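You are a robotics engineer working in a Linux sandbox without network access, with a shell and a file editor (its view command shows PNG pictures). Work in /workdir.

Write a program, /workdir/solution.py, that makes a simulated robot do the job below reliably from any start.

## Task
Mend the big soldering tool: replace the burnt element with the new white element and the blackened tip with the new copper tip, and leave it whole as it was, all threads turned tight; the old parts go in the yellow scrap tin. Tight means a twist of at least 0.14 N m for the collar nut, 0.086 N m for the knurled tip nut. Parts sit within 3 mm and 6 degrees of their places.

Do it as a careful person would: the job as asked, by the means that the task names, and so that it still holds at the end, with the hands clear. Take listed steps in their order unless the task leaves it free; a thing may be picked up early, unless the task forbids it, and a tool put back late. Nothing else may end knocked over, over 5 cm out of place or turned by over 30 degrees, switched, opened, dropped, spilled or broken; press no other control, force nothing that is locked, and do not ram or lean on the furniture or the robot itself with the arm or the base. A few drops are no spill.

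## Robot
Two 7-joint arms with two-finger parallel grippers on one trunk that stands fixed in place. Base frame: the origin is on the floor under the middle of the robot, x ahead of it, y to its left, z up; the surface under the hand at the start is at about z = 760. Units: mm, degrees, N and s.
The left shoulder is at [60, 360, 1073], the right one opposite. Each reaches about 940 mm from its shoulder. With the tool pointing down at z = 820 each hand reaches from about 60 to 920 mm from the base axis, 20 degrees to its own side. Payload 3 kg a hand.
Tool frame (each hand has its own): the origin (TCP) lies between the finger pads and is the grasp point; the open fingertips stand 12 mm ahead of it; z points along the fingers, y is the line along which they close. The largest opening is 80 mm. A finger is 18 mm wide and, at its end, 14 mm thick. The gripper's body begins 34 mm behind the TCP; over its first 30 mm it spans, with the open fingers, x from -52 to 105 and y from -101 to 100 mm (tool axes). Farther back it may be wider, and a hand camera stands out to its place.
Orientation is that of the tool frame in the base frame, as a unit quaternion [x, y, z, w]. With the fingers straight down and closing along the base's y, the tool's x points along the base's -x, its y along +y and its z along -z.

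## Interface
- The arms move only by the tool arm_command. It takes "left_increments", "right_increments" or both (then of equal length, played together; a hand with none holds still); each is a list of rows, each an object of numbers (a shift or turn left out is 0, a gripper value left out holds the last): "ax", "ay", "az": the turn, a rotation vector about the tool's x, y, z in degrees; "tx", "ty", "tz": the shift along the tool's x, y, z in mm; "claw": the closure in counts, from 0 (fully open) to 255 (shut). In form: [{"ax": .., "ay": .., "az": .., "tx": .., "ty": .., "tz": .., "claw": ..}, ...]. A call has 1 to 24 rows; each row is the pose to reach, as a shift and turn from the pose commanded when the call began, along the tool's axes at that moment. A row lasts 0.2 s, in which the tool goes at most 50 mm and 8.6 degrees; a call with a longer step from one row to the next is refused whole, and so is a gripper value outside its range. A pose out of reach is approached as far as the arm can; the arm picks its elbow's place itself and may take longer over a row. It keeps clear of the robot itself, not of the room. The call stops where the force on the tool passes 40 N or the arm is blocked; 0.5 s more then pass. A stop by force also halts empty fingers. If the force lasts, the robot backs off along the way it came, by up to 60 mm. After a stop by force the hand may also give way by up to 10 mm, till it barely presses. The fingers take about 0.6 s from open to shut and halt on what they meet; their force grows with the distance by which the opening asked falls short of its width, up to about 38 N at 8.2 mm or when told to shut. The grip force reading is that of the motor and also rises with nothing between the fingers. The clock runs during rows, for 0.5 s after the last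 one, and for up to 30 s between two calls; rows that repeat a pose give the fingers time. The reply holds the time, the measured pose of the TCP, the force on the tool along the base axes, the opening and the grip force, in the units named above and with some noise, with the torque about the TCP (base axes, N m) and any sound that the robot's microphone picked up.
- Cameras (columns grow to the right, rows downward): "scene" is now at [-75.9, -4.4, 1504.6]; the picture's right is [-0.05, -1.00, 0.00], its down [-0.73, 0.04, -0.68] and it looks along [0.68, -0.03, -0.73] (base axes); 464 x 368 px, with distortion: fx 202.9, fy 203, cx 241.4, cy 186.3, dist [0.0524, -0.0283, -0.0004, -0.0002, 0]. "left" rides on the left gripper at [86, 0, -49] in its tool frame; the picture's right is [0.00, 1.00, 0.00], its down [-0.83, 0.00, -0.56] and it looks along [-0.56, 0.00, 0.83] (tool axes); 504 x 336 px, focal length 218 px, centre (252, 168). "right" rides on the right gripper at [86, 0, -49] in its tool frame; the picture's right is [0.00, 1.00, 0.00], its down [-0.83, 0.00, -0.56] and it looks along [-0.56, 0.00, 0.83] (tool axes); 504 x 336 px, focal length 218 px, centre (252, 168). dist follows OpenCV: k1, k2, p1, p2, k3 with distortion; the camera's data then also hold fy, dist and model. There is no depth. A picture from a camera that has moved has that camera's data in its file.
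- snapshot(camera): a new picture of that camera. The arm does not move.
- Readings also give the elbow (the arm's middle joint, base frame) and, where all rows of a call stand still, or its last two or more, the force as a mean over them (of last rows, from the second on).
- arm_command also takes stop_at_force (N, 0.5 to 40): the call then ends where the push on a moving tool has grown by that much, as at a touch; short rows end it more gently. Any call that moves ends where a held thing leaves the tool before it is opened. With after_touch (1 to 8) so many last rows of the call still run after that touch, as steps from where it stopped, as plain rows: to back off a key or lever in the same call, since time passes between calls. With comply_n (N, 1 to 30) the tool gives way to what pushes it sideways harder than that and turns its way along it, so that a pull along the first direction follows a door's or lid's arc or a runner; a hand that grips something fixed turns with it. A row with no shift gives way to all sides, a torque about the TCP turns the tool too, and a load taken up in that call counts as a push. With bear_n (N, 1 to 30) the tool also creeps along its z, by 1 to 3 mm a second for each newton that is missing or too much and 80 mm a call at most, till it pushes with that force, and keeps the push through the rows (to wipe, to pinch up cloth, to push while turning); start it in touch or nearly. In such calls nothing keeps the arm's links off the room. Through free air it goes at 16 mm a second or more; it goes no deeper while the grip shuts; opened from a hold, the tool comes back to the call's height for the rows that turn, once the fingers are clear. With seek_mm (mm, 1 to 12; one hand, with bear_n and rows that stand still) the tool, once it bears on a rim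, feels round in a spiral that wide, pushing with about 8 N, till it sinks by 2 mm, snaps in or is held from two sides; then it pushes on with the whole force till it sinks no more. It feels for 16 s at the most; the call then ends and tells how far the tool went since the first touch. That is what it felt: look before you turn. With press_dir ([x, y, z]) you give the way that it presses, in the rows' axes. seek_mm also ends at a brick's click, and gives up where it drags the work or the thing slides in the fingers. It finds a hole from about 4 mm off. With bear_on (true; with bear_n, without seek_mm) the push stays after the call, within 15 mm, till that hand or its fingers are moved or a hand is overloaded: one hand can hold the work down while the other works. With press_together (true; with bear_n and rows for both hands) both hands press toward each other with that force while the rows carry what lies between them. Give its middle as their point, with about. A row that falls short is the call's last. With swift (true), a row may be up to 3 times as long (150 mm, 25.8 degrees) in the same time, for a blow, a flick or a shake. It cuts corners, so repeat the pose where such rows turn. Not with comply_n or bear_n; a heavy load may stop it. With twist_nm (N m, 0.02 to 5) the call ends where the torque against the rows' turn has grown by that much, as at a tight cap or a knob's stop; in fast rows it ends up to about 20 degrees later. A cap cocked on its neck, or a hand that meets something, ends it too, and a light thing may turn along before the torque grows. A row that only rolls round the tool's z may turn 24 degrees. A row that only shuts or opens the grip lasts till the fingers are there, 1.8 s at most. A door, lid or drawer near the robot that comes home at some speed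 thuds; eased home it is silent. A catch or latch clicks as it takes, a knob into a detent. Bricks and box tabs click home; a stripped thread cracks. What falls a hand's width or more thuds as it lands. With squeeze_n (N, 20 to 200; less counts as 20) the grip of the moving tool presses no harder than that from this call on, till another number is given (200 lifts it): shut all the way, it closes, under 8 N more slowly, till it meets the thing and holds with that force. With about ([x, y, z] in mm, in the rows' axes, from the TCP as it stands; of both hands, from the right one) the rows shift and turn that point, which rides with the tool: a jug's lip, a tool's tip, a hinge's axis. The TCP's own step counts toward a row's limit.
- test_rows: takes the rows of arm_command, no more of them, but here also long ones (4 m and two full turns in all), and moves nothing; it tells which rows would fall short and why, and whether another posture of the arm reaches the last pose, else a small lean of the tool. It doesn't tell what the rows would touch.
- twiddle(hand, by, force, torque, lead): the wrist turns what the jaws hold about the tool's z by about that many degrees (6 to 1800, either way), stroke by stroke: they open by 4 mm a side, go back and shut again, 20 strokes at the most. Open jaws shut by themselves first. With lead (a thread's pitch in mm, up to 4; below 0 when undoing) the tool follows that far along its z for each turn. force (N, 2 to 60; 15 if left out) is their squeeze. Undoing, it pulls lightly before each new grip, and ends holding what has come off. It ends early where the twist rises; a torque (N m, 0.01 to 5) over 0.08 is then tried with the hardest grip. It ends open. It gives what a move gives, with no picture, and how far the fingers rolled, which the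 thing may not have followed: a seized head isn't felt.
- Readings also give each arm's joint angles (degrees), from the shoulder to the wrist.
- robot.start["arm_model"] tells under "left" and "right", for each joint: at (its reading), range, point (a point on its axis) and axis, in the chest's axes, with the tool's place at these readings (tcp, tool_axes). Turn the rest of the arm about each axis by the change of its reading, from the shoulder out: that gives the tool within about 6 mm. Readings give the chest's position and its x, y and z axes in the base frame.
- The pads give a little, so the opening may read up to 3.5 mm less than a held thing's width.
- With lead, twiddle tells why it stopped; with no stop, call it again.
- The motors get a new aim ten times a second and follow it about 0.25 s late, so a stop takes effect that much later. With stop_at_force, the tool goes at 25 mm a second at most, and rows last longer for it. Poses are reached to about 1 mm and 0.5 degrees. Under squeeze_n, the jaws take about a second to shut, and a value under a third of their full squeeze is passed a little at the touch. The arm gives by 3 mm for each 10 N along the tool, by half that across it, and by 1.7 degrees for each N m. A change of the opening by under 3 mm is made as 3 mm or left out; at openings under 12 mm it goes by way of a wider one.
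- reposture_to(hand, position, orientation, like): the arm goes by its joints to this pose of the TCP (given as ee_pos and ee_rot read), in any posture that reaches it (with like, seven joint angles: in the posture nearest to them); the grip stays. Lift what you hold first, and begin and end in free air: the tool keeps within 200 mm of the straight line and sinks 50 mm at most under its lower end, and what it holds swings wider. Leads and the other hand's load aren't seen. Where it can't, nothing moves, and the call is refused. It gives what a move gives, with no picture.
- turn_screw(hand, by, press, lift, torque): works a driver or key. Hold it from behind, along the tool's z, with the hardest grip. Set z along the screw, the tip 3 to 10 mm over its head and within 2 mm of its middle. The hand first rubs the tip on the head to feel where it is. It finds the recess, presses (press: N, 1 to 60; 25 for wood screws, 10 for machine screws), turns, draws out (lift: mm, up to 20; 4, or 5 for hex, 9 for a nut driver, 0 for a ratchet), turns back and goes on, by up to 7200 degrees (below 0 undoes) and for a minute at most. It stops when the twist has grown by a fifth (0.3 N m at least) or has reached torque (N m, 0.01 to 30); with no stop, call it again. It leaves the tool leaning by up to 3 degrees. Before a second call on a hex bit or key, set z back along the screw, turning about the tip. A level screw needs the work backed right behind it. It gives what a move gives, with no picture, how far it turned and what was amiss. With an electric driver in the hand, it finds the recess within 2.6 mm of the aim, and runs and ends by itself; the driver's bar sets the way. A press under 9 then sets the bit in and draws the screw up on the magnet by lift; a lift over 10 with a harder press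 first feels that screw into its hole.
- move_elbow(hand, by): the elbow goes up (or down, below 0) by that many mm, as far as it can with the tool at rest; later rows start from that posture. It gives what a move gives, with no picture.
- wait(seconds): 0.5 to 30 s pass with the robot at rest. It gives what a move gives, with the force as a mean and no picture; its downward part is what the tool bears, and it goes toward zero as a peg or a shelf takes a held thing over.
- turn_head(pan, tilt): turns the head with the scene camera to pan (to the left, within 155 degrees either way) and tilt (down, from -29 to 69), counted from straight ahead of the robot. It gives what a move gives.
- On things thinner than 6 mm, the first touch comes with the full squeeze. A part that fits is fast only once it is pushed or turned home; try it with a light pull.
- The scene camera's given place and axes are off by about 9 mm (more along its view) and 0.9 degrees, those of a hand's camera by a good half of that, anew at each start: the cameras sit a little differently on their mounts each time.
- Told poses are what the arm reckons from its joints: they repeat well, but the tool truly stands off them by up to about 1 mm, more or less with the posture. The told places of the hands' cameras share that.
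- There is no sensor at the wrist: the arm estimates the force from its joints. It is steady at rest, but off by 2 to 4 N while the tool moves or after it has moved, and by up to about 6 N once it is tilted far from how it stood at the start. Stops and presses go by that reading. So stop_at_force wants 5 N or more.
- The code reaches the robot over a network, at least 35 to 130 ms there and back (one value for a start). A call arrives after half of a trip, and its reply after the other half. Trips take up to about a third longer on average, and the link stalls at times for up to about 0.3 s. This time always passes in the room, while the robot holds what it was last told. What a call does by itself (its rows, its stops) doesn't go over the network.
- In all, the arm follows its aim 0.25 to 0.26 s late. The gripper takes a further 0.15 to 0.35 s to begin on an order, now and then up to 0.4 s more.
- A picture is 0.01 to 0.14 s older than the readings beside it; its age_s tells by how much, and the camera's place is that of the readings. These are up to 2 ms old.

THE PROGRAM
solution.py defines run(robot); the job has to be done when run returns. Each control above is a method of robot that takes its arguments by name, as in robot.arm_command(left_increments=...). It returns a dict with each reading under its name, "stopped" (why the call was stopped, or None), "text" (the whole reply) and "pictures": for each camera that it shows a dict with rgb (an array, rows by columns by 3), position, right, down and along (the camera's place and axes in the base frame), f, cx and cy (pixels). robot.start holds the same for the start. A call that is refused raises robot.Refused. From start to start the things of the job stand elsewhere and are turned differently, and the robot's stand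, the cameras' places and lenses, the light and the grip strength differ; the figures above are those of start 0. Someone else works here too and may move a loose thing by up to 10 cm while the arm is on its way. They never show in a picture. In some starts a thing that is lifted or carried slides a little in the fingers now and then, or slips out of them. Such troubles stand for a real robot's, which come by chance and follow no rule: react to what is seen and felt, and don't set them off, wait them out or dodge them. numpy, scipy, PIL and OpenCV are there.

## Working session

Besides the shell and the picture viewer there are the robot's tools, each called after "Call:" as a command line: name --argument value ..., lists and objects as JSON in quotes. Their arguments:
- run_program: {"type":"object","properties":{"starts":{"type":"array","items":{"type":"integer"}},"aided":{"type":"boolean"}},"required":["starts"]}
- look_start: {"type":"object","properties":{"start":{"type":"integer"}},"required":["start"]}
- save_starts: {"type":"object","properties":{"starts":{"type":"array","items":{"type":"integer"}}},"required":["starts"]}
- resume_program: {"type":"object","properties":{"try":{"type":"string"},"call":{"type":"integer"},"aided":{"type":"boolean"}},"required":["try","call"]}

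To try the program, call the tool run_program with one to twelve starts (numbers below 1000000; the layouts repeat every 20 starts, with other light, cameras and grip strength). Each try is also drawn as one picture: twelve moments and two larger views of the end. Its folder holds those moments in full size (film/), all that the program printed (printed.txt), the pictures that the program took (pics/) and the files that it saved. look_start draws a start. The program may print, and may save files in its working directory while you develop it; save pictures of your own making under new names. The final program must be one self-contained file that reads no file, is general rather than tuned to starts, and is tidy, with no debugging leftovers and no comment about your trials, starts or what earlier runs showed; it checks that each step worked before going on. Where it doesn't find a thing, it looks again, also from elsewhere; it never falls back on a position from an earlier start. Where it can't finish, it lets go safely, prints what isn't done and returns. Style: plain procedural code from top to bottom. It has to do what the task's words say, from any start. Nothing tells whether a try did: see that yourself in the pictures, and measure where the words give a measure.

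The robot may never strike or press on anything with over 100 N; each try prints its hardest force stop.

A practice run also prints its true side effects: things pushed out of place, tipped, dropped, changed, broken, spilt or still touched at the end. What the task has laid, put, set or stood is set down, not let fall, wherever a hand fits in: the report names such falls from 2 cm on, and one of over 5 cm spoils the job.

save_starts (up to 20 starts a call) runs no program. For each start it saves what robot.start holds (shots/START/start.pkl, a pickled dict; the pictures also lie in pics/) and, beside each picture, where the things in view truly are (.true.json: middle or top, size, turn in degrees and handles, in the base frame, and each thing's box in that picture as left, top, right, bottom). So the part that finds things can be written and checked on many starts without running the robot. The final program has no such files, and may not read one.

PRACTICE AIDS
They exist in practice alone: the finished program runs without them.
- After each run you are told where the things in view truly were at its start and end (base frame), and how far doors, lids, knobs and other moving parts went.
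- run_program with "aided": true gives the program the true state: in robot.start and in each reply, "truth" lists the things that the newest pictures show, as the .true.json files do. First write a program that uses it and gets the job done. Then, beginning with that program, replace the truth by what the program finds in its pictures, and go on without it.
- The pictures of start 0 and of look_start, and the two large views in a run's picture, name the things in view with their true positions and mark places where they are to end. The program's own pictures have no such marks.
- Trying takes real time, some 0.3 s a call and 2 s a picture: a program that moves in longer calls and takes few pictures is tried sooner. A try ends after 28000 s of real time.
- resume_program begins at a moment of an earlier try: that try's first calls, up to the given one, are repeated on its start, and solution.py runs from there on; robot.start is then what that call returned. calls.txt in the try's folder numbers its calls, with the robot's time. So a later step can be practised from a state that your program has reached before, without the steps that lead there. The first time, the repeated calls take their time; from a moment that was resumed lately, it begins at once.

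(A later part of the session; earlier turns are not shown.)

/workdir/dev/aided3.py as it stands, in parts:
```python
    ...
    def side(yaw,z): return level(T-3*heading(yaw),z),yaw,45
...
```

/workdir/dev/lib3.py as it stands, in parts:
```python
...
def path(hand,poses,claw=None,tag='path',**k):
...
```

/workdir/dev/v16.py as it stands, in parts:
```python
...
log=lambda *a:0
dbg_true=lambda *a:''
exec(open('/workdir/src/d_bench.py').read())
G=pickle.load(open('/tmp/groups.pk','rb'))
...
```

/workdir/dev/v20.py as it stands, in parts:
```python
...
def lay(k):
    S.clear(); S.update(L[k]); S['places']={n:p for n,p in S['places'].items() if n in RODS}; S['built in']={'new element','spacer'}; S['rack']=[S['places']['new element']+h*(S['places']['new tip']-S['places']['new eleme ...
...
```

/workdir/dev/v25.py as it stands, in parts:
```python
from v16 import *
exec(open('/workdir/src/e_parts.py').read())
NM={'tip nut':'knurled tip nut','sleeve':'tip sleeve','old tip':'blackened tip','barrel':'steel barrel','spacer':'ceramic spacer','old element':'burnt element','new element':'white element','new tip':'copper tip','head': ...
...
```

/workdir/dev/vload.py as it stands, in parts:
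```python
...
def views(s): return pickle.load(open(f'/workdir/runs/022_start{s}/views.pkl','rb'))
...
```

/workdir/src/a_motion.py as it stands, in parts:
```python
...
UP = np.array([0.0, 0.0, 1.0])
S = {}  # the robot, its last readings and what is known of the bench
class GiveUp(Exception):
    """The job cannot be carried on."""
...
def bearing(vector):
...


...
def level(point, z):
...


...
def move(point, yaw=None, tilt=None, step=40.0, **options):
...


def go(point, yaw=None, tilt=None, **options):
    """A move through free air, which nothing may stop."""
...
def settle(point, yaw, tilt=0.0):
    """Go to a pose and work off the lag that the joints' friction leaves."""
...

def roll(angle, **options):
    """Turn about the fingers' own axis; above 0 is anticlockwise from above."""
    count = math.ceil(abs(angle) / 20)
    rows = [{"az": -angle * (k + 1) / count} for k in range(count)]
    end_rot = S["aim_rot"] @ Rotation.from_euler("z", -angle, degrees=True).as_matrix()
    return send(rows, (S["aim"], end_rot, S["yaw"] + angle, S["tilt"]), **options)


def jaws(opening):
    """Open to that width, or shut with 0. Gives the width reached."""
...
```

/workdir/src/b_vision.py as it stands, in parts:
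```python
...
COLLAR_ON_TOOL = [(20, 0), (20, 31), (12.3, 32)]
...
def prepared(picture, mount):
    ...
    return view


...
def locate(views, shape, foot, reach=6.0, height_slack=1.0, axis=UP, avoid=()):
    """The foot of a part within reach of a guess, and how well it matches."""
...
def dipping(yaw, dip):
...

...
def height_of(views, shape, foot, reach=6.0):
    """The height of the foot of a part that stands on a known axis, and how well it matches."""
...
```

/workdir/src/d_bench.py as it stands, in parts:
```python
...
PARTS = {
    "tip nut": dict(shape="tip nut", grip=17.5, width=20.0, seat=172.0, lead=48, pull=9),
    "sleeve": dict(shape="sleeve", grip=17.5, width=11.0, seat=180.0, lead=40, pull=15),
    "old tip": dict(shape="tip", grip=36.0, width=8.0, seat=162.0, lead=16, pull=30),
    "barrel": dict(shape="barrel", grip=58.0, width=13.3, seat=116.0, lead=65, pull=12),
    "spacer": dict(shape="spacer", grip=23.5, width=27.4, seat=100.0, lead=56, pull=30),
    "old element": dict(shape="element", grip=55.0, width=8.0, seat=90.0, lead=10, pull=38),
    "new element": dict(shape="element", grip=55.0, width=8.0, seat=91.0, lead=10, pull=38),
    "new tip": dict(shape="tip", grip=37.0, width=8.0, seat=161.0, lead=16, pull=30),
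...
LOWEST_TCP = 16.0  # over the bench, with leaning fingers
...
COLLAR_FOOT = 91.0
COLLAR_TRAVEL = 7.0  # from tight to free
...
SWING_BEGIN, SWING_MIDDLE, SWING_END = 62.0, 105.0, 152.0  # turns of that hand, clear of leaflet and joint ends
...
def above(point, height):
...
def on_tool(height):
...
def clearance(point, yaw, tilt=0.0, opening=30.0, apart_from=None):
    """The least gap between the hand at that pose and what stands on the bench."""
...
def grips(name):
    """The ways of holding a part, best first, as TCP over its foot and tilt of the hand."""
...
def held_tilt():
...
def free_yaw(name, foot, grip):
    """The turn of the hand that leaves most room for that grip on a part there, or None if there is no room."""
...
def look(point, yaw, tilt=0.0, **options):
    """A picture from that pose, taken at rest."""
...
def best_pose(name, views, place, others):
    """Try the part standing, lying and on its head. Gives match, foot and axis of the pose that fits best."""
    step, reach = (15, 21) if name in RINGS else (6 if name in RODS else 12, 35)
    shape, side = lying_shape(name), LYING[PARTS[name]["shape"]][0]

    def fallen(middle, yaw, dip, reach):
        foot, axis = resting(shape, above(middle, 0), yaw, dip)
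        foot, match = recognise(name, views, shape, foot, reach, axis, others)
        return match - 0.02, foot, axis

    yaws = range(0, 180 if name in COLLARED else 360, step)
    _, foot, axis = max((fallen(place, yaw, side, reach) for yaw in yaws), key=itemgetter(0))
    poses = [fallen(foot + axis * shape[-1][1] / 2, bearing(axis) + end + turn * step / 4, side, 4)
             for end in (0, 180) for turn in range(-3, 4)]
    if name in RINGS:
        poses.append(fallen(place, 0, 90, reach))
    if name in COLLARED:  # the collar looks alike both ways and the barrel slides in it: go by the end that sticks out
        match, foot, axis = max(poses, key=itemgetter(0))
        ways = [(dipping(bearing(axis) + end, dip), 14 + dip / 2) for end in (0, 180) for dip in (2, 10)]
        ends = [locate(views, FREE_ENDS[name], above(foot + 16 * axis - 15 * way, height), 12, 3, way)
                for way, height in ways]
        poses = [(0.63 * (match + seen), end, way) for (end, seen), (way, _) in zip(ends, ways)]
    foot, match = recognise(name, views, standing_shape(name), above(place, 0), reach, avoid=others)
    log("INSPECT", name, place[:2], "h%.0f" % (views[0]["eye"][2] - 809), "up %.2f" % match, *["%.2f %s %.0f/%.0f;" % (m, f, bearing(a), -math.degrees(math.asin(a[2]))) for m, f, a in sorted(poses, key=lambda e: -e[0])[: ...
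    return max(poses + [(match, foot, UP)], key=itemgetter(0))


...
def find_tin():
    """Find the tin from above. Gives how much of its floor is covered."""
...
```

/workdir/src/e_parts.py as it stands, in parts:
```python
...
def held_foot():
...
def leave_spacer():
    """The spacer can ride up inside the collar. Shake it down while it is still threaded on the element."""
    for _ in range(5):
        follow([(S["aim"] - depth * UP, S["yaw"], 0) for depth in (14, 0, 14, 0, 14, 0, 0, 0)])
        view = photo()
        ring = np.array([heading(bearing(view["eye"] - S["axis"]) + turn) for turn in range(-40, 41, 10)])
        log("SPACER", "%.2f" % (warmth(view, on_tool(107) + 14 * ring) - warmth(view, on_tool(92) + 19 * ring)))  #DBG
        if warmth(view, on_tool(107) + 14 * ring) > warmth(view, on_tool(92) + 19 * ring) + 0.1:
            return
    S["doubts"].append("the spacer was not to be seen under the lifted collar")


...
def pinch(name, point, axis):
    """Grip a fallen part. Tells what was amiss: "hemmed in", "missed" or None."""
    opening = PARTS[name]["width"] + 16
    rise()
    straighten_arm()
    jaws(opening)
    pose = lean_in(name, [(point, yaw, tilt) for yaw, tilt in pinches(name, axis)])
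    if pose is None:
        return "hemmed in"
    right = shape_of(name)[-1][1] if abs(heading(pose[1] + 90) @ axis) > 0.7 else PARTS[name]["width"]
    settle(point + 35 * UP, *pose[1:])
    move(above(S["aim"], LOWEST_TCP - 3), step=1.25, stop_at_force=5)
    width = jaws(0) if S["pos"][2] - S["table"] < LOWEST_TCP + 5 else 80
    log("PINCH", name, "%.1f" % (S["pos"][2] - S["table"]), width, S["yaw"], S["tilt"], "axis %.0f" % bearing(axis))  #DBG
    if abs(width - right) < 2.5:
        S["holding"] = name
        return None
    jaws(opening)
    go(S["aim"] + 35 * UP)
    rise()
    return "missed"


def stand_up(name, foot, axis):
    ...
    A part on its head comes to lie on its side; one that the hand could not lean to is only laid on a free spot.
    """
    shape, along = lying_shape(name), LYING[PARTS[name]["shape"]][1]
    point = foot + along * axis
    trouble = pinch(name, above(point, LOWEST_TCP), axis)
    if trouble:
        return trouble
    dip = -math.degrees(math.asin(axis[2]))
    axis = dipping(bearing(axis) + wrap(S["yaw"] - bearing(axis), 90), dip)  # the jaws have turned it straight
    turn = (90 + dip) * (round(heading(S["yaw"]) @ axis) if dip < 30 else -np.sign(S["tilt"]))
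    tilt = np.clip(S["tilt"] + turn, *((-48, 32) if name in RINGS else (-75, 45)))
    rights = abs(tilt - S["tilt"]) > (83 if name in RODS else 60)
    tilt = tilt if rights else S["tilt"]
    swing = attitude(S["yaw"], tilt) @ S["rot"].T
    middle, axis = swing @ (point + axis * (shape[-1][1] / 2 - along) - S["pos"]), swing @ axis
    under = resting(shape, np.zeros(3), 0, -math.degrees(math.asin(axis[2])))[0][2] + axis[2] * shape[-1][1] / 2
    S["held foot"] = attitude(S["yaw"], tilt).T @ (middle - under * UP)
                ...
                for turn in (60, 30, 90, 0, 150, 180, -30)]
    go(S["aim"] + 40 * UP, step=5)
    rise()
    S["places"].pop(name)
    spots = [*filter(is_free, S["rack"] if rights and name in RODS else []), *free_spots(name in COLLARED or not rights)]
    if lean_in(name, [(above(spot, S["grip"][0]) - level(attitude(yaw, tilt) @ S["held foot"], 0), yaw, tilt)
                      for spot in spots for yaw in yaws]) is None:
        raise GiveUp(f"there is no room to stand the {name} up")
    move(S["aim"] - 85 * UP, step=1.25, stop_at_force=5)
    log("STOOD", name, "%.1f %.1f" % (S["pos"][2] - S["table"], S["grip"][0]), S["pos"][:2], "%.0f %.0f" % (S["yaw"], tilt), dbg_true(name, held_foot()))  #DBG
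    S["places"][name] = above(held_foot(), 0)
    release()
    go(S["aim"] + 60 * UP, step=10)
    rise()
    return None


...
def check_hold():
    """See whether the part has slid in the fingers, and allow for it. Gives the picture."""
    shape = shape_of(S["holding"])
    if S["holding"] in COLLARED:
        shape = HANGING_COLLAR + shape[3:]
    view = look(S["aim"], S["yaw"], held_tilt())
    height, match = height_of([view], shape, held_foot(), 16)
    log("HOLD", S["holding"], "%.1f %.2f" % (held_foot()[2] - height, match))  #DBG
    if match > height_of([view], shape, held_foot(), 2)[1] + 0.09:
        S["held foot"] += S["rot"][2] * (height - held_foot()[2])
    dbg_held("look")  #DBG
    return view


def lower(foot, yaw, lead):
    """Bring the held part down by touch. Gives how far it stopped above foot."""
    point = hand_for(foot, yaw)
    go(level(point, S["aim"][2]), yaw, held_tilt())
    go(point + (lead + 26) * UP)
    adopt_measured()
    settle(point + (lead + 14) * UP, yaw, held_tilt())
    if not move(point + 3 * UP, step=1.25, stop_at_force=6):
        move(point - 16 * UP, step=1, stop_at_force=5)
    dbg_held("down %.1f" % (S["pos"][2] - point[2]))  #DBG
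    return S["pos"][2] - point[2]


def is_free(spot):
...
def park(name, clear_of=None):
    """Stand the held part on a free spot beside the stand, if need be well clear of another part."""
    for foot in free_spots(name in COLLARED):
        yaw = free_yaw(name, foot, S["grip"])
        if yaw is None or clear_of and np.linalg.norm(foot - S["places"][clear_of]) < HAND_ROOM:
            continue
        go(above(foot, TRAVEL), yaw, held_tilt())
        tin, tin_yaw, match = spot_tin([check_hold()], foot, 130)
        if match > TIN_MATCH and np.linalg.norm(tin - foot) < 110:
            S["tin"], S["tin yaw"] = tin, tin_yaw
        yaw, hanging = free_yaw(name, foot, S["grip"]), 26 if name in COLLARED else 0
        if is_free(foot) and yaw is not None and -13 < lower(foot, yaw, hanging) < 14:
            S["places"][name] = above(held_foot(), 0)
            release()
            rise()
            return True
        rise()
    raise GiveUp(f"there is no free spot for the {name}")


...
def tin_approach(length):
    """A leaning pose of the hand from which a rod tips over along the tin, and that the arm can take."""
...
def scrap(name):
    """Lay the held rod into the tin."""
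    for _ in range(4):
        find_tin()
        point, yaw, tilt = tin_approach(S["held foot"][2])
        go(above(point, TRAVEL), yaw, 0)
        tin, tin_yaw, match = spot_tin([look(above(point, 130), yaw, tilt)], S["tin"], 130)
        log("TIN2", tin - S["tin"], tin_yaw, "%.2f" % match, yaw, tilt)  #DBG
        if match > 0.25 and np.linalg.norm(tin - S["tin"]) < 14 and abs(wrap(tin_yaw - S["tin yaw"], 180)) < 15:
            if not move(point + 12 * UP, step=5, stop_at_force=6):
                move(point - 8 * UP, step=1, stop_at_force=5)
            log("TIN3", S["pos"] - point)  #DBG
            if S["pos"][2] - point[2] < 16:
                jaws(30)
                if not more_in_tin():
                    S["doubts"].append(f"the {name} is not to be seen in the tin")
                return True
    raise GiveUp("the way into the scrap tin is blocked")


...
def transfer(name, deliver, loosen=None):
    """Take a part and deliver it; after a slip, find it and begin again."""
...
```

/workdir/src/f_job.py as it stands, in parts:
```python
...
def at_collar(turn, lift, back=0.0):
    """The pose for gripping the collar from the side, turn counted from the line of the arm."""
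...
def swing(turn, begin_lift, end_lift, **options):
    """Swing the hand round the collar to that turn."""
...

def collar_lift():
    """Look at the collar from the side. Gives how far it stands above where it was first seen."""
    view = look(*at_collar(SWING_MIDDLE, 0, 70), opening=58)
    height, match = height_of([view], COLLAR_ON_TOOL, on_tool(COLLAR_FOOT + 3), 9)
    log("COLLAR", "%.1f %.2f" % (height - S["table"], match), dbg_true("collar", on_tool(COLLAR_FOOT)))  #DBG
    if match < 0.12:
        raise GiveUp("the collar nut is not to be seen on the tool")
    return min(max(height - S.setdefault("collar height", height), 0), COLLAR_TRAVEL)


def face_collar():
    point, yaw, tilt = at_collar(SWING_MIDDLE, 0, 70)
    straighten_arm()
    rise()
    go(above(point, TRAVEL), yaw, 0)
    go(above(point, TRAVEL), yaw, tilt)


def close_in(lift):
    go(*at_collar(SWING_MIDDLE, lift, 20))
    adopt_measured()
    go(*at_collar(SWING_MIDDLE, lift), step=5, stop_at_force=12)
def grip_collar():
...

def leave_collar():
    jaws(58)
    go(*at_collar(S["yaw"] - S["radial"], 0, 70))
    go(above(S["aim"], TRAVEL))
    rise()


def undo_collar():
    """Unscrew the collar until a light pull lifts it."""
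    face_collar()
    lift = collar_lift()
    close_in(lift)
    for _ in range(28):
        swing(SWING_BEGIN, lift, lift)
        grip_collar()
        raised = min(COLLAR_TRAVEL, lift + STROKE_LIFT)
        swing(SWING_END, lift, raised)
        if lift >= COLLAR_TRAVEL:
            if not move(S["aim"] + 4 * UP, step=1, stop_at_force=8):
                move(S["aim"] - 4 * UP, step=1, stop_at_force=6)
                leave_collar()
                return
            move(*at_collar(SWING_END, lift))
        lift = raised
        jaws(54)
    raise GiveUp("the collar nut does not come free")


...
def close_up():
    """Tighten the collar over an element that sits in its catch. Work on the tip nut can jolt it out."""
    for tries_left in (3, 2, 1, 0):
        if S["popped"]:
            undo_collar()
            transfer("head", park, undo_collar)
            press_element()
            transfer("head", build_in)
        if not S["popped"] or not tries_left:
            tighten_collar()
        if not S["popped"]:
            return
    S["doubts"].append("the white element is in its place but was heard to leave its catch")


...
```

```bash
cd /workdir; cp -r src old/src_051; python3 - <<'E'
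def sub(f,a,b):
    s=open(f).read(); assert s.count(a)==1,(f,a,s.count(a))
    open(f,'w').write(s.replace(a,b))
A,B,D,P,J='src/a_motion.py','src/b_vision.py','src/d_bench.py','src/e_parts.py','src/f_job.py'
# slide check
sub(P,'''    height, match = height_of([view], shape, held_foot(), 16)
''','''    height, match = height_of([view], shape, held_foot() - 11 * UP, 14)
''')
sub(P,'if match > height_of([view], shape, held_foot(), 2)[1] + 0.09:','if match > height_of([view], shape, held_foot(), 2.5)[1] + 0.05:')
sub(P,'go(point + (lead + 26) * UP)','go(point + (lead + 32) * UP)')
sub(P,'settle(point + (lead + 14) * UP, yaw, held_tilt())','settle(point + (lead + 20) * UP, yaw, held_tilt())')
sub(P,'''    for _ in range(4):
        find_tin()
        point, yaw''','''    for allowed in (16, 30, 30, 30):
        find_tin()
        check_hold()
        point, yaw''')
sub(P,'move(point + 12 * UP, step=5, stop_at_force=6)','move(point + 20 * UP, step=5, stop_at_force=6)')
sub(P,'if S["pos"][2] - point[2] < 16:','if S["pos"][2] - point[2] < allowed:')
# deeper grips
sub(D,'shape="barrel", grip=58.0','shape="barrel", grip=51.0')
sub(D,'"old element": dict(shape="element", grip=55.0','"old element": dict(shape="element", grip=45.0')
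sub(D,'"new element": dict(shape="element", grip=55.0','"new element": dict(shape="element", grip=45.0')
# spacer riding in the collar
sub(P,'''    S["doubts"].append("the spacer was not to be seen under the lifted collar")
''','''    S["built in"].discard("spacer")
''')
sub(P,'if is_free(foot) and yaw is not None and -13 < lower(foot, yaw, hanging) < 14:','if is_free(foot) and yaw is not None and -13 < lower(foot, yaw, hanging) < (11 if hanging else 14):')
sub(J,'''            transfer("head", park, undo_collar)
''','''            transfer("head", park, undo_collar)
            if "spacer" not in S["built in"]:
                transfer("spacer", build_in)
''')
# pinch
sub(A,'''def roll(angle''','''def touch_down(end):
    """Down by touch. The force reading can stop a leaning hand in free air, so a stop counts once it repeats."""
    for _ in range(6):
        height = S["pos"][2]
        if not move(level(S["aim"], end), step=1.25, stop_at_force=5) or height - S["pos"][2] < 2.5:
            return


def roll(angle''')
sub(P,'move(above(S["aim"], LOWEST_TCP - 3), step=1.25, stop_at_force=5)','touch_down(S["table"] + LOWEST_TCP - 3)')
sub(P,'move(S["aim"] - 85 * UP, step=1.25, stop_at_force=5)','touch_down(S["aim"][2] - 85)')
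sub(P,'    if abs(width - right) < 2.5:','    if -2.5 < width - right < 7:  # wider if it is held askew')
sub(P,'  # the jaws have turned it straight','  # as the jaws have turned it')
sub(D,'''        ways = [(dipping(bearing(axis) + end, dip), 14 + dip / 2) for end in (0, 180) for dip in (2, 10)]
''','''        turns = (0, 180) if name == "barrel" else (-9, 0, 9, 171, 180, 189)
        ways = [(dipping(bearing(axis) + turn, dip), 14 + dip / 2) for turn in turns for dip in (2, 10)]
''')
# collar
sub(J,'move(S["aim"] - 4 * UP, step=1, stop_at_force=6)','move(S["aim"] - 2.5 * UP, step=0.8, stop_at_force=6)')
s=open(J).read()
a=s.index('def collar_lift'); b=s.index('def face_collar')
s=s[:a]+s[b:]
s=s.replace('''def leave_collar():''','''def collar_lift():
    """Look at the collar from the side. Gives how far it stands above where it was first seen.

    After a fall it can sit askew on the barrel's flange. Gripped from all sides, it drops over that.
    """
    for _ in range(4):
        view = look(*at_collar(SWING_MIDDLE, 0, 70), opening=58)
        height, match = height_of([view], COLLAR_ON_TOOL, on_tool(COLLAR_FOOT + 3), 9)
        askew = locate([view], COLLAR_ON_TOOL, on_tool(PARTS["barrel"]["seat"]))[1]
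        log("COLLAR", "%.1f %.2f %.2f" % (height - S["table"], match, askew), dbg_true("collar", on_tool(COLLAR_FOOT)))  #DBG
        if match > max(0.12, askew):
            return min(max(height - S.setdefault("collar height", height), 0), COLLAR_TRAVEL)
        close_in(2 * COLLAR_TRAVEL)
        for turn in (SWING_BEGIN, SWING_END, SWING_MIDDLE):
            swing(turn, 2 * COLLAR_TRAVEL, 2 * COLLAR_TRAVEL)
            grip_collar()
            jaws(58)
    raise GiveUp("the collar nut is not to be seen on its thread")


def leave_collar():''')
open(J,'w').write(s)
E
cd dev; cat > v26.py <<'E'
from v16 import *
import glob
def load(p): return prepared(dict(p,rgb=cv2.imdecode(p['png'],1)),p['S']['mount'])
o=[];hd=[]
for run in sorted(os.path.basename(r) for r in glob.glob('/workdir/runs/051_*')+glob.glob('/workdir/runs/045_*')+glob.glob('/workdir/runs/04[234]_*')):
    f=open(f'/workdir/runs/{run}/views.pk','rb')
    while 1:
        try: p=pickle.load(f)
        except EOFError: break
        if 'collar_lift' in p['who']:
            S.clear(); S.update(p['S']); v=load(p)
            h,m=height_of([v],COLLAR_ON_TOOL,on_tool(94),9); ft,a=locate([v],COLLAR_ON_TOOL,on_tool(116))
            o.append((m-a,run,'%.1f %.2f %.2f'%(h-S['table'],m,a),p['truth']['collar nut']['foot_top_z'][0],p['truth']['collar nut']['tilt']))
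        if run=='051_start228' and 'look_all_round' in p['who'] and 'head' in p['S']['fallen'] and len(hd)<8: hd.append(p)
for e in sorted(o)[:12]: print(e[1:])
print(len(o))
S.clear(); S.update(hd[4]['S']); r=best_pose('head',[load(p) for p in hd[4:]],above([414.3,-317.4],0),[]); print(r,bearing(r[2]),r[1]+60*r[2],hd[-1]['truth']['knurled tip nut'])
E
python3 v26.py; python3 - <<'E'
import sys; sys.path.insert(0,'/workdir/dev')
from v20 import *
for k in L:
    lay(k); S['built in']=set(); g=grips('new element')[0]; ft=S['places']['new element']; yaw=free_yaw('new element',ft,g)
    print(k,yaw-S['usual yaw'],round(clearance(ft+g[0]*UP,yaw,0,24,'new element')),end=' | ')
    S['places']={}
    for ln in (55,45):
        in_reach=lambda r:True
        import v19; v19.in_reach=in_reach
        p,y,t=tin_approach(ln); print(round(y-S['tin yaw']),t,round(clearance(p,y,t,apart_from='tin')),end=' ; ')
    print()
E
```

```text
('051_start231', '87.1 0.10 0.43', 874.0, 6)
('051_start225', '90.4 0.14 0.45', 874.0, 5)
('051_start220', '88.0 0.10 0.41', 874.0, 6)
('051_start223', '90.5 0.15 0.45', 875.0, 5)
('051_start222', '88.9 0.18 0.39', 874.0, 5)
('044_start160', '90.6 0.20 0.19', 851.0, 0)
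('051_start225', '90.8 0.21 0.18', 855.0, 0)
('051_start225', '89.6 0.23 0.19', 851.0, 0)
('051_start225', '89.0 0.25 0.17', 851.0, 0)
('043_start151', '94.3 0.32 0.24', 858.0, 0)
('044_start160', '94.4 0.30 0.19', 855.0, 0)
('042_start128', '92.3 0.30 0.19', 857.0, 0)
145
(0.35980443885326385, array([ 371.9 , -360.7 ,  772.77]), array([ 0.71,  0.71, -0.03])) 45.00000000000001 [ 414.3  -318.3   770.67] {'name': 'knurled tip nut', 'centre': [414.0, -319.0, 771.0], 'size': [21.0, 20.0, 17.0], 'yaw': -51.0, 'tilt': 97, 'foot_top_z': [755.0, 786.0], 'n': 1366}
0 75.0 12 | 0 -30 14 ; 0 -30 11 ; 
1 75.0 11 | -180 -30 32 ; -180 -30 28 ; 
2 90.0 11 | 10 -30 25 ; 0 -30 22 ; 
3 75.0 11 | 0 -30 43 ; 0 -30 38 ; 
5 75.0 11 | 150 -30 24 ; 150 -30 19 ; 
8 75.0 11 | 0 -30 19 ; 0 -30 14 ; 
11 75.0 11 | 0 -30 27 ; 0 -30 24 ; 
13 75.0 11 | 0 -30 43 ; 0 -30 38 ; 
4 75.0 11 | -180 -30 29 ; 0 -30 26 ; 
```

```bash
cd /workdir; ls; ls src dev old; wc -l src/*; cat dev/build.sh
```

```text
dev
old
pics
runs
shots
solution.py
src
start0
dev:
aided1.py
aided2.py
aided3.py
build.sh
cal1.py
cal2.py
calls.py
collar.py
collar2.py
collar3.py
droptest.py
edges.py
exp.sh
exp1.py
exp2.py
exp3.py
exp4.py
exp5.py
exp6.py
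final.py
k1.py
k2.py
k3.py
k4.py
kin.py
last.sh
layouts.py
lib.py
lib0.py
lib1.py
lib2.py
lib3.py
mock.py
mont.py
mounts.pkl
moved.py
movetest.py
names.py
nuttest.py
nutturns.py
parts.pkl
room.py
room2.py
room3.py
room4.py
room5.py
room6.py
short.py
slides.py
slides2.py
slim.py
sliptest.py
sounds.py
support.py
t1.py
t2.py
t3.py
t4.py
v1.py
v10.py
v11.py
v12.py
v13.py
v14.py
v15.py
v16.py
v17.py
v18.py
v19.py
v2.py
v20.py
v21.py
v22.py
v23.py
v24.py
v25.py
v26.py
v3.py
v4.py
v5.py
v6.py
v7.py
v8.py
v9.py
vload.py

old:
final_046.py
src_025
src_040
src_042
src_044
src_045
src_046
src_050
src_051

src:
a_motion.py
b_vision.py
c_find.py
d_bench.py
e_parts.py
f_job.py
z_debug.py
  193 src/a_motion.py
  220 src/b_vision.py
  117 src/c_find.py
  375 src/d_bench.py
  390 src/e_parts.py
  240 src/f_job.py
   48 src/z_debug.py
 1583 total
#!/bin/bash
cd /workdir
if [ "$1" = final ]; then cat src/[a-y]_*.py | grep -v '#DBG' > solution.py; else cat src/[a-y]_*.py src/z_debug.py > solution.py; fi
python3 -m py_compile solution.py && rm -rf __pycache__ && wc -l solution.py
```

```bash
cd /workdir; cat src/a_motion.py src/b_vision.py 2>/dev/null || cat src/a_motion* src/b_vision*
```

```text
"""Mend the soldering tool: new element, new tip, old parts into the scrap tin."""
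import math
import re
from operator import itemgetter

import cv2
import numpy as np
from scipy import optimize
from scipy.spatial.transform import Rotation

BEARING_GIVE = 0.47  # mm that the commanded pose leads the hand for each N that it bears with
TABLE_GUESS = 760.0
RIGHT_SHOULDER = np.array([60.0, -360.0, 1073.0])
REST = np.array([450.0, -420.0, 1220.0])  # free air before the right shoulder
REST_POSTURE = [0, -25, 0, 125, 0, 80, 0]
UP = np.array([0.0, 0.0, 1.0])

S = {}  # the robot, its last readings and what is known of the bench


class GiveUp(Exception):
    """The job cannot be carried on."""


class Dropped(Exception):
    """The part has left the fingers."""


# ---------------------------------------------------------------- moving

def heading(yaw):
    return np.array([math.cos(math.radians(yaw)), math.sin(math.radians(yaw)), 0.0])


def bearing(vector):
    return math.degrees(math.atan2(vector[1], vector[0]))


def wrap(angle, period=360.0):
    return (angle + period / 2) % period - period / 2


def level(point, z):
    return np.array([point[0], point[1], z], float)


def attitude(yaw, tilt=0.0):
    """Tool axes with the fingers down, swung by tilt towards the heading yaw."""
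    return Rotation.from_euler("ZY", [yaw, -tilt], degrees=True).as_matrix() @ np.diag([-1.0, 1.0, -1.0])


def listen(reply):
    """The push fit of the element snaps as it takes and pops as it comes loose."""
    for sounds in re.findall(r"heard.*", reply["text"]):
        for sound in re.findall(r"snap|pop", sounds):
            S["popped"] = sound == "pop"


def note(reply):
    listen(reply)
    S["pos"] = np.array(reply["right_ee_pos"], float)
    S["rot"] = Rotation.from_quat(reply["right_ee_rot"]).as_matrix()
    S["force"] = np.array(reply["right_ft_force"], float)
    S["width"] = reply["right_gripper_width"]
    S["reply"] = reply
    return reply


def adopt_measured():
    """Count the following moves from where the hand really is."""
    S["aim"], S["aim_rot"] = S["pos"].copy(), S["rot"].copy()
    S["yaw"] += wrap(bearing(S["rot"][:, 1]) - 90 - S["yaw"])
    S["tilt"] = math.degrees(math.atan2(S["rot"][:, 2] @ heading(S["yaw"]), -S["rot"][2, 2]))


def closure(opening):
    return int(round(255 * (1 - opening / 80)))


def rows_for(poses):
    rows = []
    for point, yaw, tilt in poses:
        shift = S["aim_rot"].T @ (point - S["aim"])
        turn = Rotation.from_matrix(S["aim_rot"].T @ attitude(yaw, tilt)).as_rotvec(degrees=True)
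        rows.append(dict(zip(("tx", "ty", "tz", "ax", "ay", "az"), map(float, [*shift, *turn]))))
    return rows


def send(rows, end, **options):
    """Play rows and keep track of the commanded pose. Tells why they stopped, or None."""
    begin = S["aim"]
    reply = note(S["robot"].arm_command(right_increments=rows, **options))
    S["aim"], S["aim_rot"], S["yaw"], S["tilt"] = end
    why = reply["stopped"]
    if why and "row's line" in why and np.linalg.norm(end[0] - begin) > 0.1:
        way = (end[0] - begin) / np.linalg.norm(end[0] - begin)
        S["aim"] = begin + way * ((S["pos"] - begin) @ way)
    elif why:
        adopt_measured()
    elif "bear_n" in options:
        along = S["aim_rot"][:, 2]
        S["aim"] = S["aim"] + along * ((S["pos"] - S["aim"] - S["force"] * BEARING_GIVE) @ along)
    dbg_move(rows, options)  #DBG
    if "out of reach" in reply["text"]:
        adopt_measured()
        why = "out of reach"
    if S["holding"] and (S["width"] < 3 or "left the tool" in (why or "")):
        raise Dropped(f"the {S['holding']} has left the fingers")
    return why


def follow(poses, opening=None, **options):
    for first in range(0, len(poses), 20):
        part = poses[first:first + 20]
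        rows = rows_for(part)
        if opening is not None:
            rows[0]["claw"] = closure(opening)
        point, yaw, tilt = part[-1]
        why = send(rows, (point, attitude(yaw, tilt), yaw, tilt), **options)
        if why:
            return why
    return None


def line(point, yaw=None, tilt=None, step=40.0):
    point = np.array(point, float)
    yaw = S["yaw"] if yaw is None else yaw
    tilt = S["tilt"] if tilt is None else tilt
    turn = math.hypot(yaw - S["yaw"], tilt - S["tilt"])
    count = max(1, math.ceil(max(np.linalg.norm(point - S["aim"]) / step, turn / 7.5)))
    return [(S["aim"] + (point - S["aim"]) * k, S["yaw"] + (yaw - S["yaw"]) * k, S["tilt"] + (tilt - S["tilt"]) * k)
            for k in np.arange(1, count + 1) / count]


def move(point, yaw=None, tilt=None, step=40.0, **options):
    return follow(line(point, yaw, tilt, step), **options)


def go(point, yaw=None, tilt=None, **options):
    """A move through free air, which nothing may stop."""
    yaw, tilt = S["yaw"] if yaw is None else yaw, S["tilt"] if tilt is None else tilt
    why = move(point, yaw, tilt, **options)
    if why and "left the tool" in why:
        why = move(point, yaw, tilt, **options)
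    if why:
        raise GiveUp(f"a move was stopped: {why}")


def in_reach(poses):
    return "fall short" not in S["robot"].test_rows(right_increments=rows_for(poses))["text"]


def settle(point, yaw, tilt=0.0):
    """Go to a pose and work off the lag that the joints' friction leaves."""
    go(point, yaw, tilt)
    for _ in range(3):
        if np.linalg.norm(S["pos"] - point) < 0.45:
            break
        adopt_measured()
        go(point, yaw, tilt)


def touch_down(end):
    """Down by touch. The force reading can stop a leaning hand in free air, so a stop counts once it repeats."""
    for _ in range(6):
        height = S["pos"][2]
        if not move(level(S["aim"], end), step=1.25, stop_at_force=5) or height - S["pos"][2] < 2.5:
            return


def roll(angle, **options):
    """Turn about the fingers' own axis; above 0 is anticlockwise from above."""
    count = math.ceil(abs(angle) / 20)
    rows = [{"az": -angle * (k + 1) / count} for k in range(count)]
    end_rot = S["aim_rot"] @ Rotation.from_euler("z", -angle, degrees=True).as_matrix()
    return send(rows, (S["aim"], end_rot, S["yaw"] + angle, S["tilt"]), **options)


def jaws(opening):
    """Open to that width, or shut with 0. Gives the width reached."""
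    if opening:
        S["holding"] = None
    note(S["robot"].arm_command(right_increments=[{"claw": closure(opening)}]))
    dbg_move([opening], {})  #DBG
    return S["width"]


def begin(robot):
    S.clear()
    S.update(robot=robot, yaw=0.0, holding=None, popped=False, places={}, fallen=set(), rack=[], scrap=0, doubts=[],
             mount=np.zeros(6), table=TABLE_GUESS)
    note(robot.start)
    adopt_measured()


# ---------------------------------------------------------------- seeing

TIN_SIZE = (120.0, 75.0, 22.0)
# Outlines as (radius, height): from the foot, over the top, to the rim of the bore.
SHAPES = {
    "tip nut": [(7.2, 0), (10.2, 0), (10.2, 13.5), (9.8, 14), (9.8, 17), (6.1, 17)],
    "sleeve": [(4.3, 0), (6.8, 0), (6.8, 1.2), (5.6, 1.2), (5.6, 18), (4.3, 18)],
    "tip": [(4, 0), (4, 16), (6.8, 16), (6.8, 18), (4.1, 18), (4.1, 38), (0.5, 58)],
    "barrel": [(20, 0), (20, 31), (12.3, 32), (12.3, 34), (6.8, 34), (6.8, 62), (5, 62)],
    "head": [(20, 0), (20, 31), (12.3, 32), (12.3, 34), (6.8, 34), (6.8, 52), (10.2, 52), (10.2, 65.5), (9.8, 69),
             (5.6, 69), (5.6, 82), (4.1, 82), (4.1, 84), (0.5, 104)],
    "spacer": [(7.3, 0), (14, 0), (14, 16), (4.5, 16)],
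    "element": [(7, 0), (7, 20), (4.2, 20), (4.2, 66)],
    "tool": [(20, 0), (20, 31), (12.3, 32), (12.3, 59), (6.8, 59), (6.8, 77), (10.2, 77), (10.2, 90.5), (9.8, 94),
             (5.6, 94), (5.6, 107), (4.1, 107), (4.1, 109), (0.5, 129)],
}
HANGING_COLLAR = [(20, -25), (20, 6), (12.3, 7)]
LYING_COLLAR = [(16, 0), (20, 0), (20, 31), (12.3, 32)]
FREE_ENDS = {"barrel": [(6.8, 53), (6.8, 62), (4.5, 62)], "head": SHAPES["head"][5:]}
COLLAR_ON_TOOL = [(20, 0), (20, 31), (12.3, 32)]
NUT_ON_TOOL = [(10.2, 0), (10.2, 13.5), (9.8, 14), (9.8, 17), (5.8, 17)]


def placed(view, mount):
    """The camera's place and axes, corrected for how it sits on its mount."""
    told = Rotation.from_matrix([view["right"], view["down"], view["along"]]).as_matrix()
    twist = Rotation.from_rotvec(mount[3:], degrees=True).as_matrix()
    return np.array(view["position"]) + mount[:3] @ told, twist @ told


def prepared(picture, mount):
    view = dict(picture)
    view["eye"], view["axes"] = placed(view, mount)
    shade = cv2.GaussianBlur(np.log(view["rgb"].astype(np.float32) + 40), (0, 0), 0.7)
    view["slope"] = [np.gradient(shade, axis=axis) for axis in (1, 0)]
    return view


def project(view, points):
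    local = (points - view["eye"]) @ view["axes"].T
    flat = local[..., :2] / np.maximum(local[..., 2:], 1.0)
    if "dist" in view:
        square = np.minimum((flat ** 2).sum(-1, keepdims=True), 3.0)
        flat = flat * (1 + view["dist"][0] * square + view["dist"][1] * square ** 2)
    return (flat * view["f"] + [view["cx"] - 0.5, view["cy"] - 0.5]).astype(np.float32)


def sample(image, pixels, outside=0.0):
    return cv2.remap(image, pixels, None, cv2.INTER_LINEAR, borderValue=(outside,) * 4)


def outline(shape, foot, axis, eye):
    """Points and tangents of the edges that a turned part shows to an eye."""
    shape = np.array(shape, float)
    rise = (eye - foot) @ axis
    front = eye - foot - rise * axis
    reach = np.linalg.norm(front)
    frame = np.array([front / reach, np.cross(axis, front / reach), axis])
    points, tangents = [], []
    for radius, height in shape[shape[:, 0] > 2]:
        angle = np.linspace(0, 2 * np.pi, int(16 + 2 * radius), endpoint=False)
        points.append(np.c_[radius * np.cos(angle), radius * np.sin(angle), np.full(len(angle), height)])
        tangents.append(np.c_[-np.sin(angle), np.cos(angle), 0 * angle])
    for (r0, h0), (r1, h1) in zip(shape, shape[1:]):
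        if h1 - h0 > 3:
            slant = (r1 - r0) / (h1 - h0)
            cosine = np.clip((r0 + slant * (rise - h0)) / reach, -1, 1)
            for sine in np.array([1, -1]) * math.sqrt(1 - cosine ** 2):
                way = np.array([slant * cosine, slant * sine, 1.0])
                steps = np.arange(0.7, h1 - h0, 1.4)[:, None]
                points.append([r0 * cosine, r0 * sine, h0] + steps * way)
                tangents.append(way + 0 * steps)
    points, tangents = np.vstack(points), np.vstack(tangents)
    sight = [reach, 0, rise] - points
    sight /= np.linalg.norm(sight, axis=1)[:, None]
    ray = points[:, None] + np.arange(0.7, 110, 0.7)[:, None] * sight[:, None]
    girth = np.interp(ray[..., 2], shape[:, 1] + 1e-6 * np.arange(len(shape)), shape[:, 0], left=0, right=0)
    seen = ~(np.hypot(ray[..., 0], ray[..., 1]) < girth - 0.25).any(1)
    return foot + points[seen] @ frame, tangents[seen] @ frame


def edge_match(view, edges, shifts):
    """For each shift of the edges, how well the picture shows them: 0 not at all, 1 throughout."""
    points, tangents = edges
    along = project(view, points + tangents) - project(view, points)
    along /= np.linalg.norm(along, axis=1)[:, None] + 1e-9
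    pixels = project(view, points + shifts[:, None])
    dx, dy = (sample(slope, pixels) for slope in view["slope"])
    across = np.linalg.norm(dx * along[:, 1:] - dy * along[:, :1], axis=2)
    lengthwise = np.linalg.norm(dx * along[:, :1] + dy * along[:, 1:], axis=2)
    return ((across - lengthwise) / (across + lengthwise + 0.1)).mean(1)


def bore_match(views, shape, foot, axis=UP):
    """How clearly the ends of a ring show its dark bore: 0 or less not at all, 1 throughout."""
    ring = np.array([heading(turn)[:2] for turn in range(0, 360, 10)]) @ np.linalg.svd(axis[None])[2][1:]
    matches = []
    for view in views:
        shade = np.log(view["rgb"].astype(np.float32).mean(2) + 40)
        for (radius, height), way in ((shape[0], -axis), (shape[-1], axis)):
            middle = foot + height * axis
            if (view["eye"] - middle) @ way > 0.25 * np.linalg.norm(view["eye"] - middle):
                inner, outer = (sample(shade, project(view, middle + (radius + side) * ring[None]))
                                for side in (-0.9, 0.9))
                matches.append(np.tanh(4 * (outer - inner)).mean())
    return float(np.mean(matches or 0))


def grid(reach, step):
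    steps = np.arange(-round(reach / step), round(reach / step) + 1) * step
    return np.array([(x, y, 0.0) for x in steps for y in steps])


def locate(views, shape, foot, reach=6.0, height_slack=1.0, axis=UP, avoid=()):
    """The foot of a part within reach of a guess, and how well it matches."""
    cells = grid(reach - 15, 30.0) if reach > 20 else np.zeros((1, 3))
    shifts = grid(16.5, 1.5) if reach > 20 else grid(reach, 0.8)
    found = []
    for cell in foot + cells:
        match = np.mean([edge_match(view, outline(shape, cell, axis, view["eye"]), shifts) for view in views], 0)
        for place in avoid:
            match[np.linalg.norm((cell + shifts - place)[:, :2], axis=1) < 12] = -1
        found.append((match.max(), cell + shifts[match.argmax()]))
    results = []
    for _, start in sorted(found, key=lambda entry: -entry[0])[:3]:
        edges = [outline(shape, start, axis, view["eye"]) for view in views]
        shift = np.zeros(3)
        for step in (1.0, 0.7, 0.5, 0.3, 0.2, 0.1):
            trials = shift + step * (np.indices((5, 5, 5)).reshape(3, -1).T - 2)
            match = np.mean([edge_match(view, edge, trials) for view, edge in zip(views, edges)], 0)
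            best = (match - 0.004 * (trials[:, 2] / height_slack) ** 2).argmax()
            shift = trials[best]
        results.append((start + shift, float(match[best])))
    return max(results, key=lambda result: result[1])


def dipping(yaw, dip):
    return math.cos(math.radians(dip)) * heading(yaw) - math.sin(math.radians(dip)) * UP


def resting(shape, middle, yaw, dip):
    """Foot and axis of a part that rests on the bench at middle, its top towards yaw and dipping by that angle."""
    axis = dipping(yaw, dip)
    height = max(radius * math.hypot(*axis[:2]) - along * axis[2] for radius, along in shape)
    return level(middle - axis * shape[-1][1] / 2, middle[2] + height), axis


def height_of(views, shape, foot, reach=6.0):
    """The height of the foot of a part that stands on a known axis, and how well it matches."""
    shifts = np.arange(-reach, reach, 0.1)[:, None] * UP
    match = np.mean([edge_match(view, outline(shape, foot, UP, view["eye"]), shifts) for view in views], 0)
    return foot[2] + shifts[match.argmax(), 2], float(match.max())


def feature_tracks(views):
    """Rows of (track, view, column, row) for the spots that several pictures share."""
    spots = []
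    for view in views:
        grey = cv2.cvtColor(view["rgb"], cv2.COLOR_RGB2GRAY)
        above_fingers = np.zeros_like(grey)
        above_fingers[:int(0.7 * len(grey))] = 255
        finder = cv2.SIFT_create(1200, contrastThreshold=0.02, enable_precise_upscale=True)
        keys, looks = finder.detectAndCompute(grey, above_fingers)
        pixels = np.array([key.pt for key in keys])
        spots.append((pixels, np.sqrt(looks / looks.sum(1, keepdims=True)), *sight_lines(view, pixels, np.zeros(6))))
    tracks, owner = [], {}
    for i, j in zip(*np.triu_indices(len(views), 1)):
        (_, looks_i, eye_i, rays_i), (_, looks_j, eye_j, rays_j) = spots[i], spots[j]
        normal = np.cross(eye_j - eye_i, rays_i)
        off_plane = np.abs(normal @ rays_j.T) / (np.linalg.norm(normal, axis=1)[:, None] + 1e-9)
        likeness = looks_i @ looks_j.T * (off_plane < 0.08)
        partner = likeness.argmax(1)
        second, first = np.sqrt(np.maximum(2 - 2 * np.partition(likeness, -2, axis=1)[:, -2:], 0)).T
        mutual = likeness.argmax(0)[partner] == np.arange(len(partner))
        for a in np.flatnonzero(mutual & (first < 0.75 * second) & (first < 0.4)):
            track = owner.get((i, a)) or owner.get((j, partner[a]))
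            if track is None:
                track = {}
                tracks.append(track)
            track.setdefault(i, a)
            track.setdefault(j, partner[a])
            owner[i, a] = owner[j, partner[a]] = track
    return np.array([(n, i, *spots[i][0][a]) for n, track in enumerate(tracks) for i, a in track.items()])


def sight_lines(view, pixels, mount):
    eye, axes = placed(view, mount)
    rays = np.c_[(pixels + 0.5 - [view["cx"], view["cy"]]) / view["f"], np.ones(len(pixels))] @ axes
    return eye, rays / np.linalg.norm(rays, axis=1)[:, None]


def triangulate(views, tracks, mount):
    """Each row's point in the room, its distance from the eye and its error in pixels."""
    number = tracks[:, 0].astype(int)
    eyes, rays = np.zeros((2, len(tracks), 3))
    for i, view in enumerate(views):
        rows = tracks[:, 1] == i
        eyes[rows], rays[rows] = sight_lines(view, tracks[rows, 2:], mount)
    across = np.eye(3) - rays[:, :, None] * rays[:, None, :]
    matrix, target = np.zeros((number.max() + 1, 3, 3)) + 1e-9 * np.eye(3), np.zeros((number.max() + 1, 3, 1))
    np.add.at(matrix, number, across)
    np.add.at(target, number, across @ eyes[:, :, None])
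    points = np.linalg.solve(matrix, target)[number, :, 0]
    distance = np.linalg.norm(points - eyes, axis=1)
    return points, distance, ((points - eyes) / distance[:, None] - rays) * views[0]["f"]


def calibrate(views):
    """The hand camera's offset on its mount (mm, degrees) and the points that it was found from."""
    tracks, mount = feature_tracks(views), np.zeros(6)
    usual = np.array([5, 5, 8, 0.5, 0.5, 0.5])
    for gate in (8.0, 2.5, 1.2):
        _, distance, error = triangulate(views, tracks, mount)
        wrong = (np.linalg.norm(error, axis=1) > gate) | (distance < 110) | (distance > 900)
        good = tracks[~np.isin(tracks[:, 0], tracks[wrong, 0])]
        mount = optimize.least_squares(lambda m: np.r_[triangulate(views, good, m)[2].ravel(), 0.3 * m / usual],
                                       mount, loss="soft_l1", f_scale=gate / 5, x_scale=usual).x
    return mount, np.unique(triangulate(views, good, mount)[0], axis=0)
```

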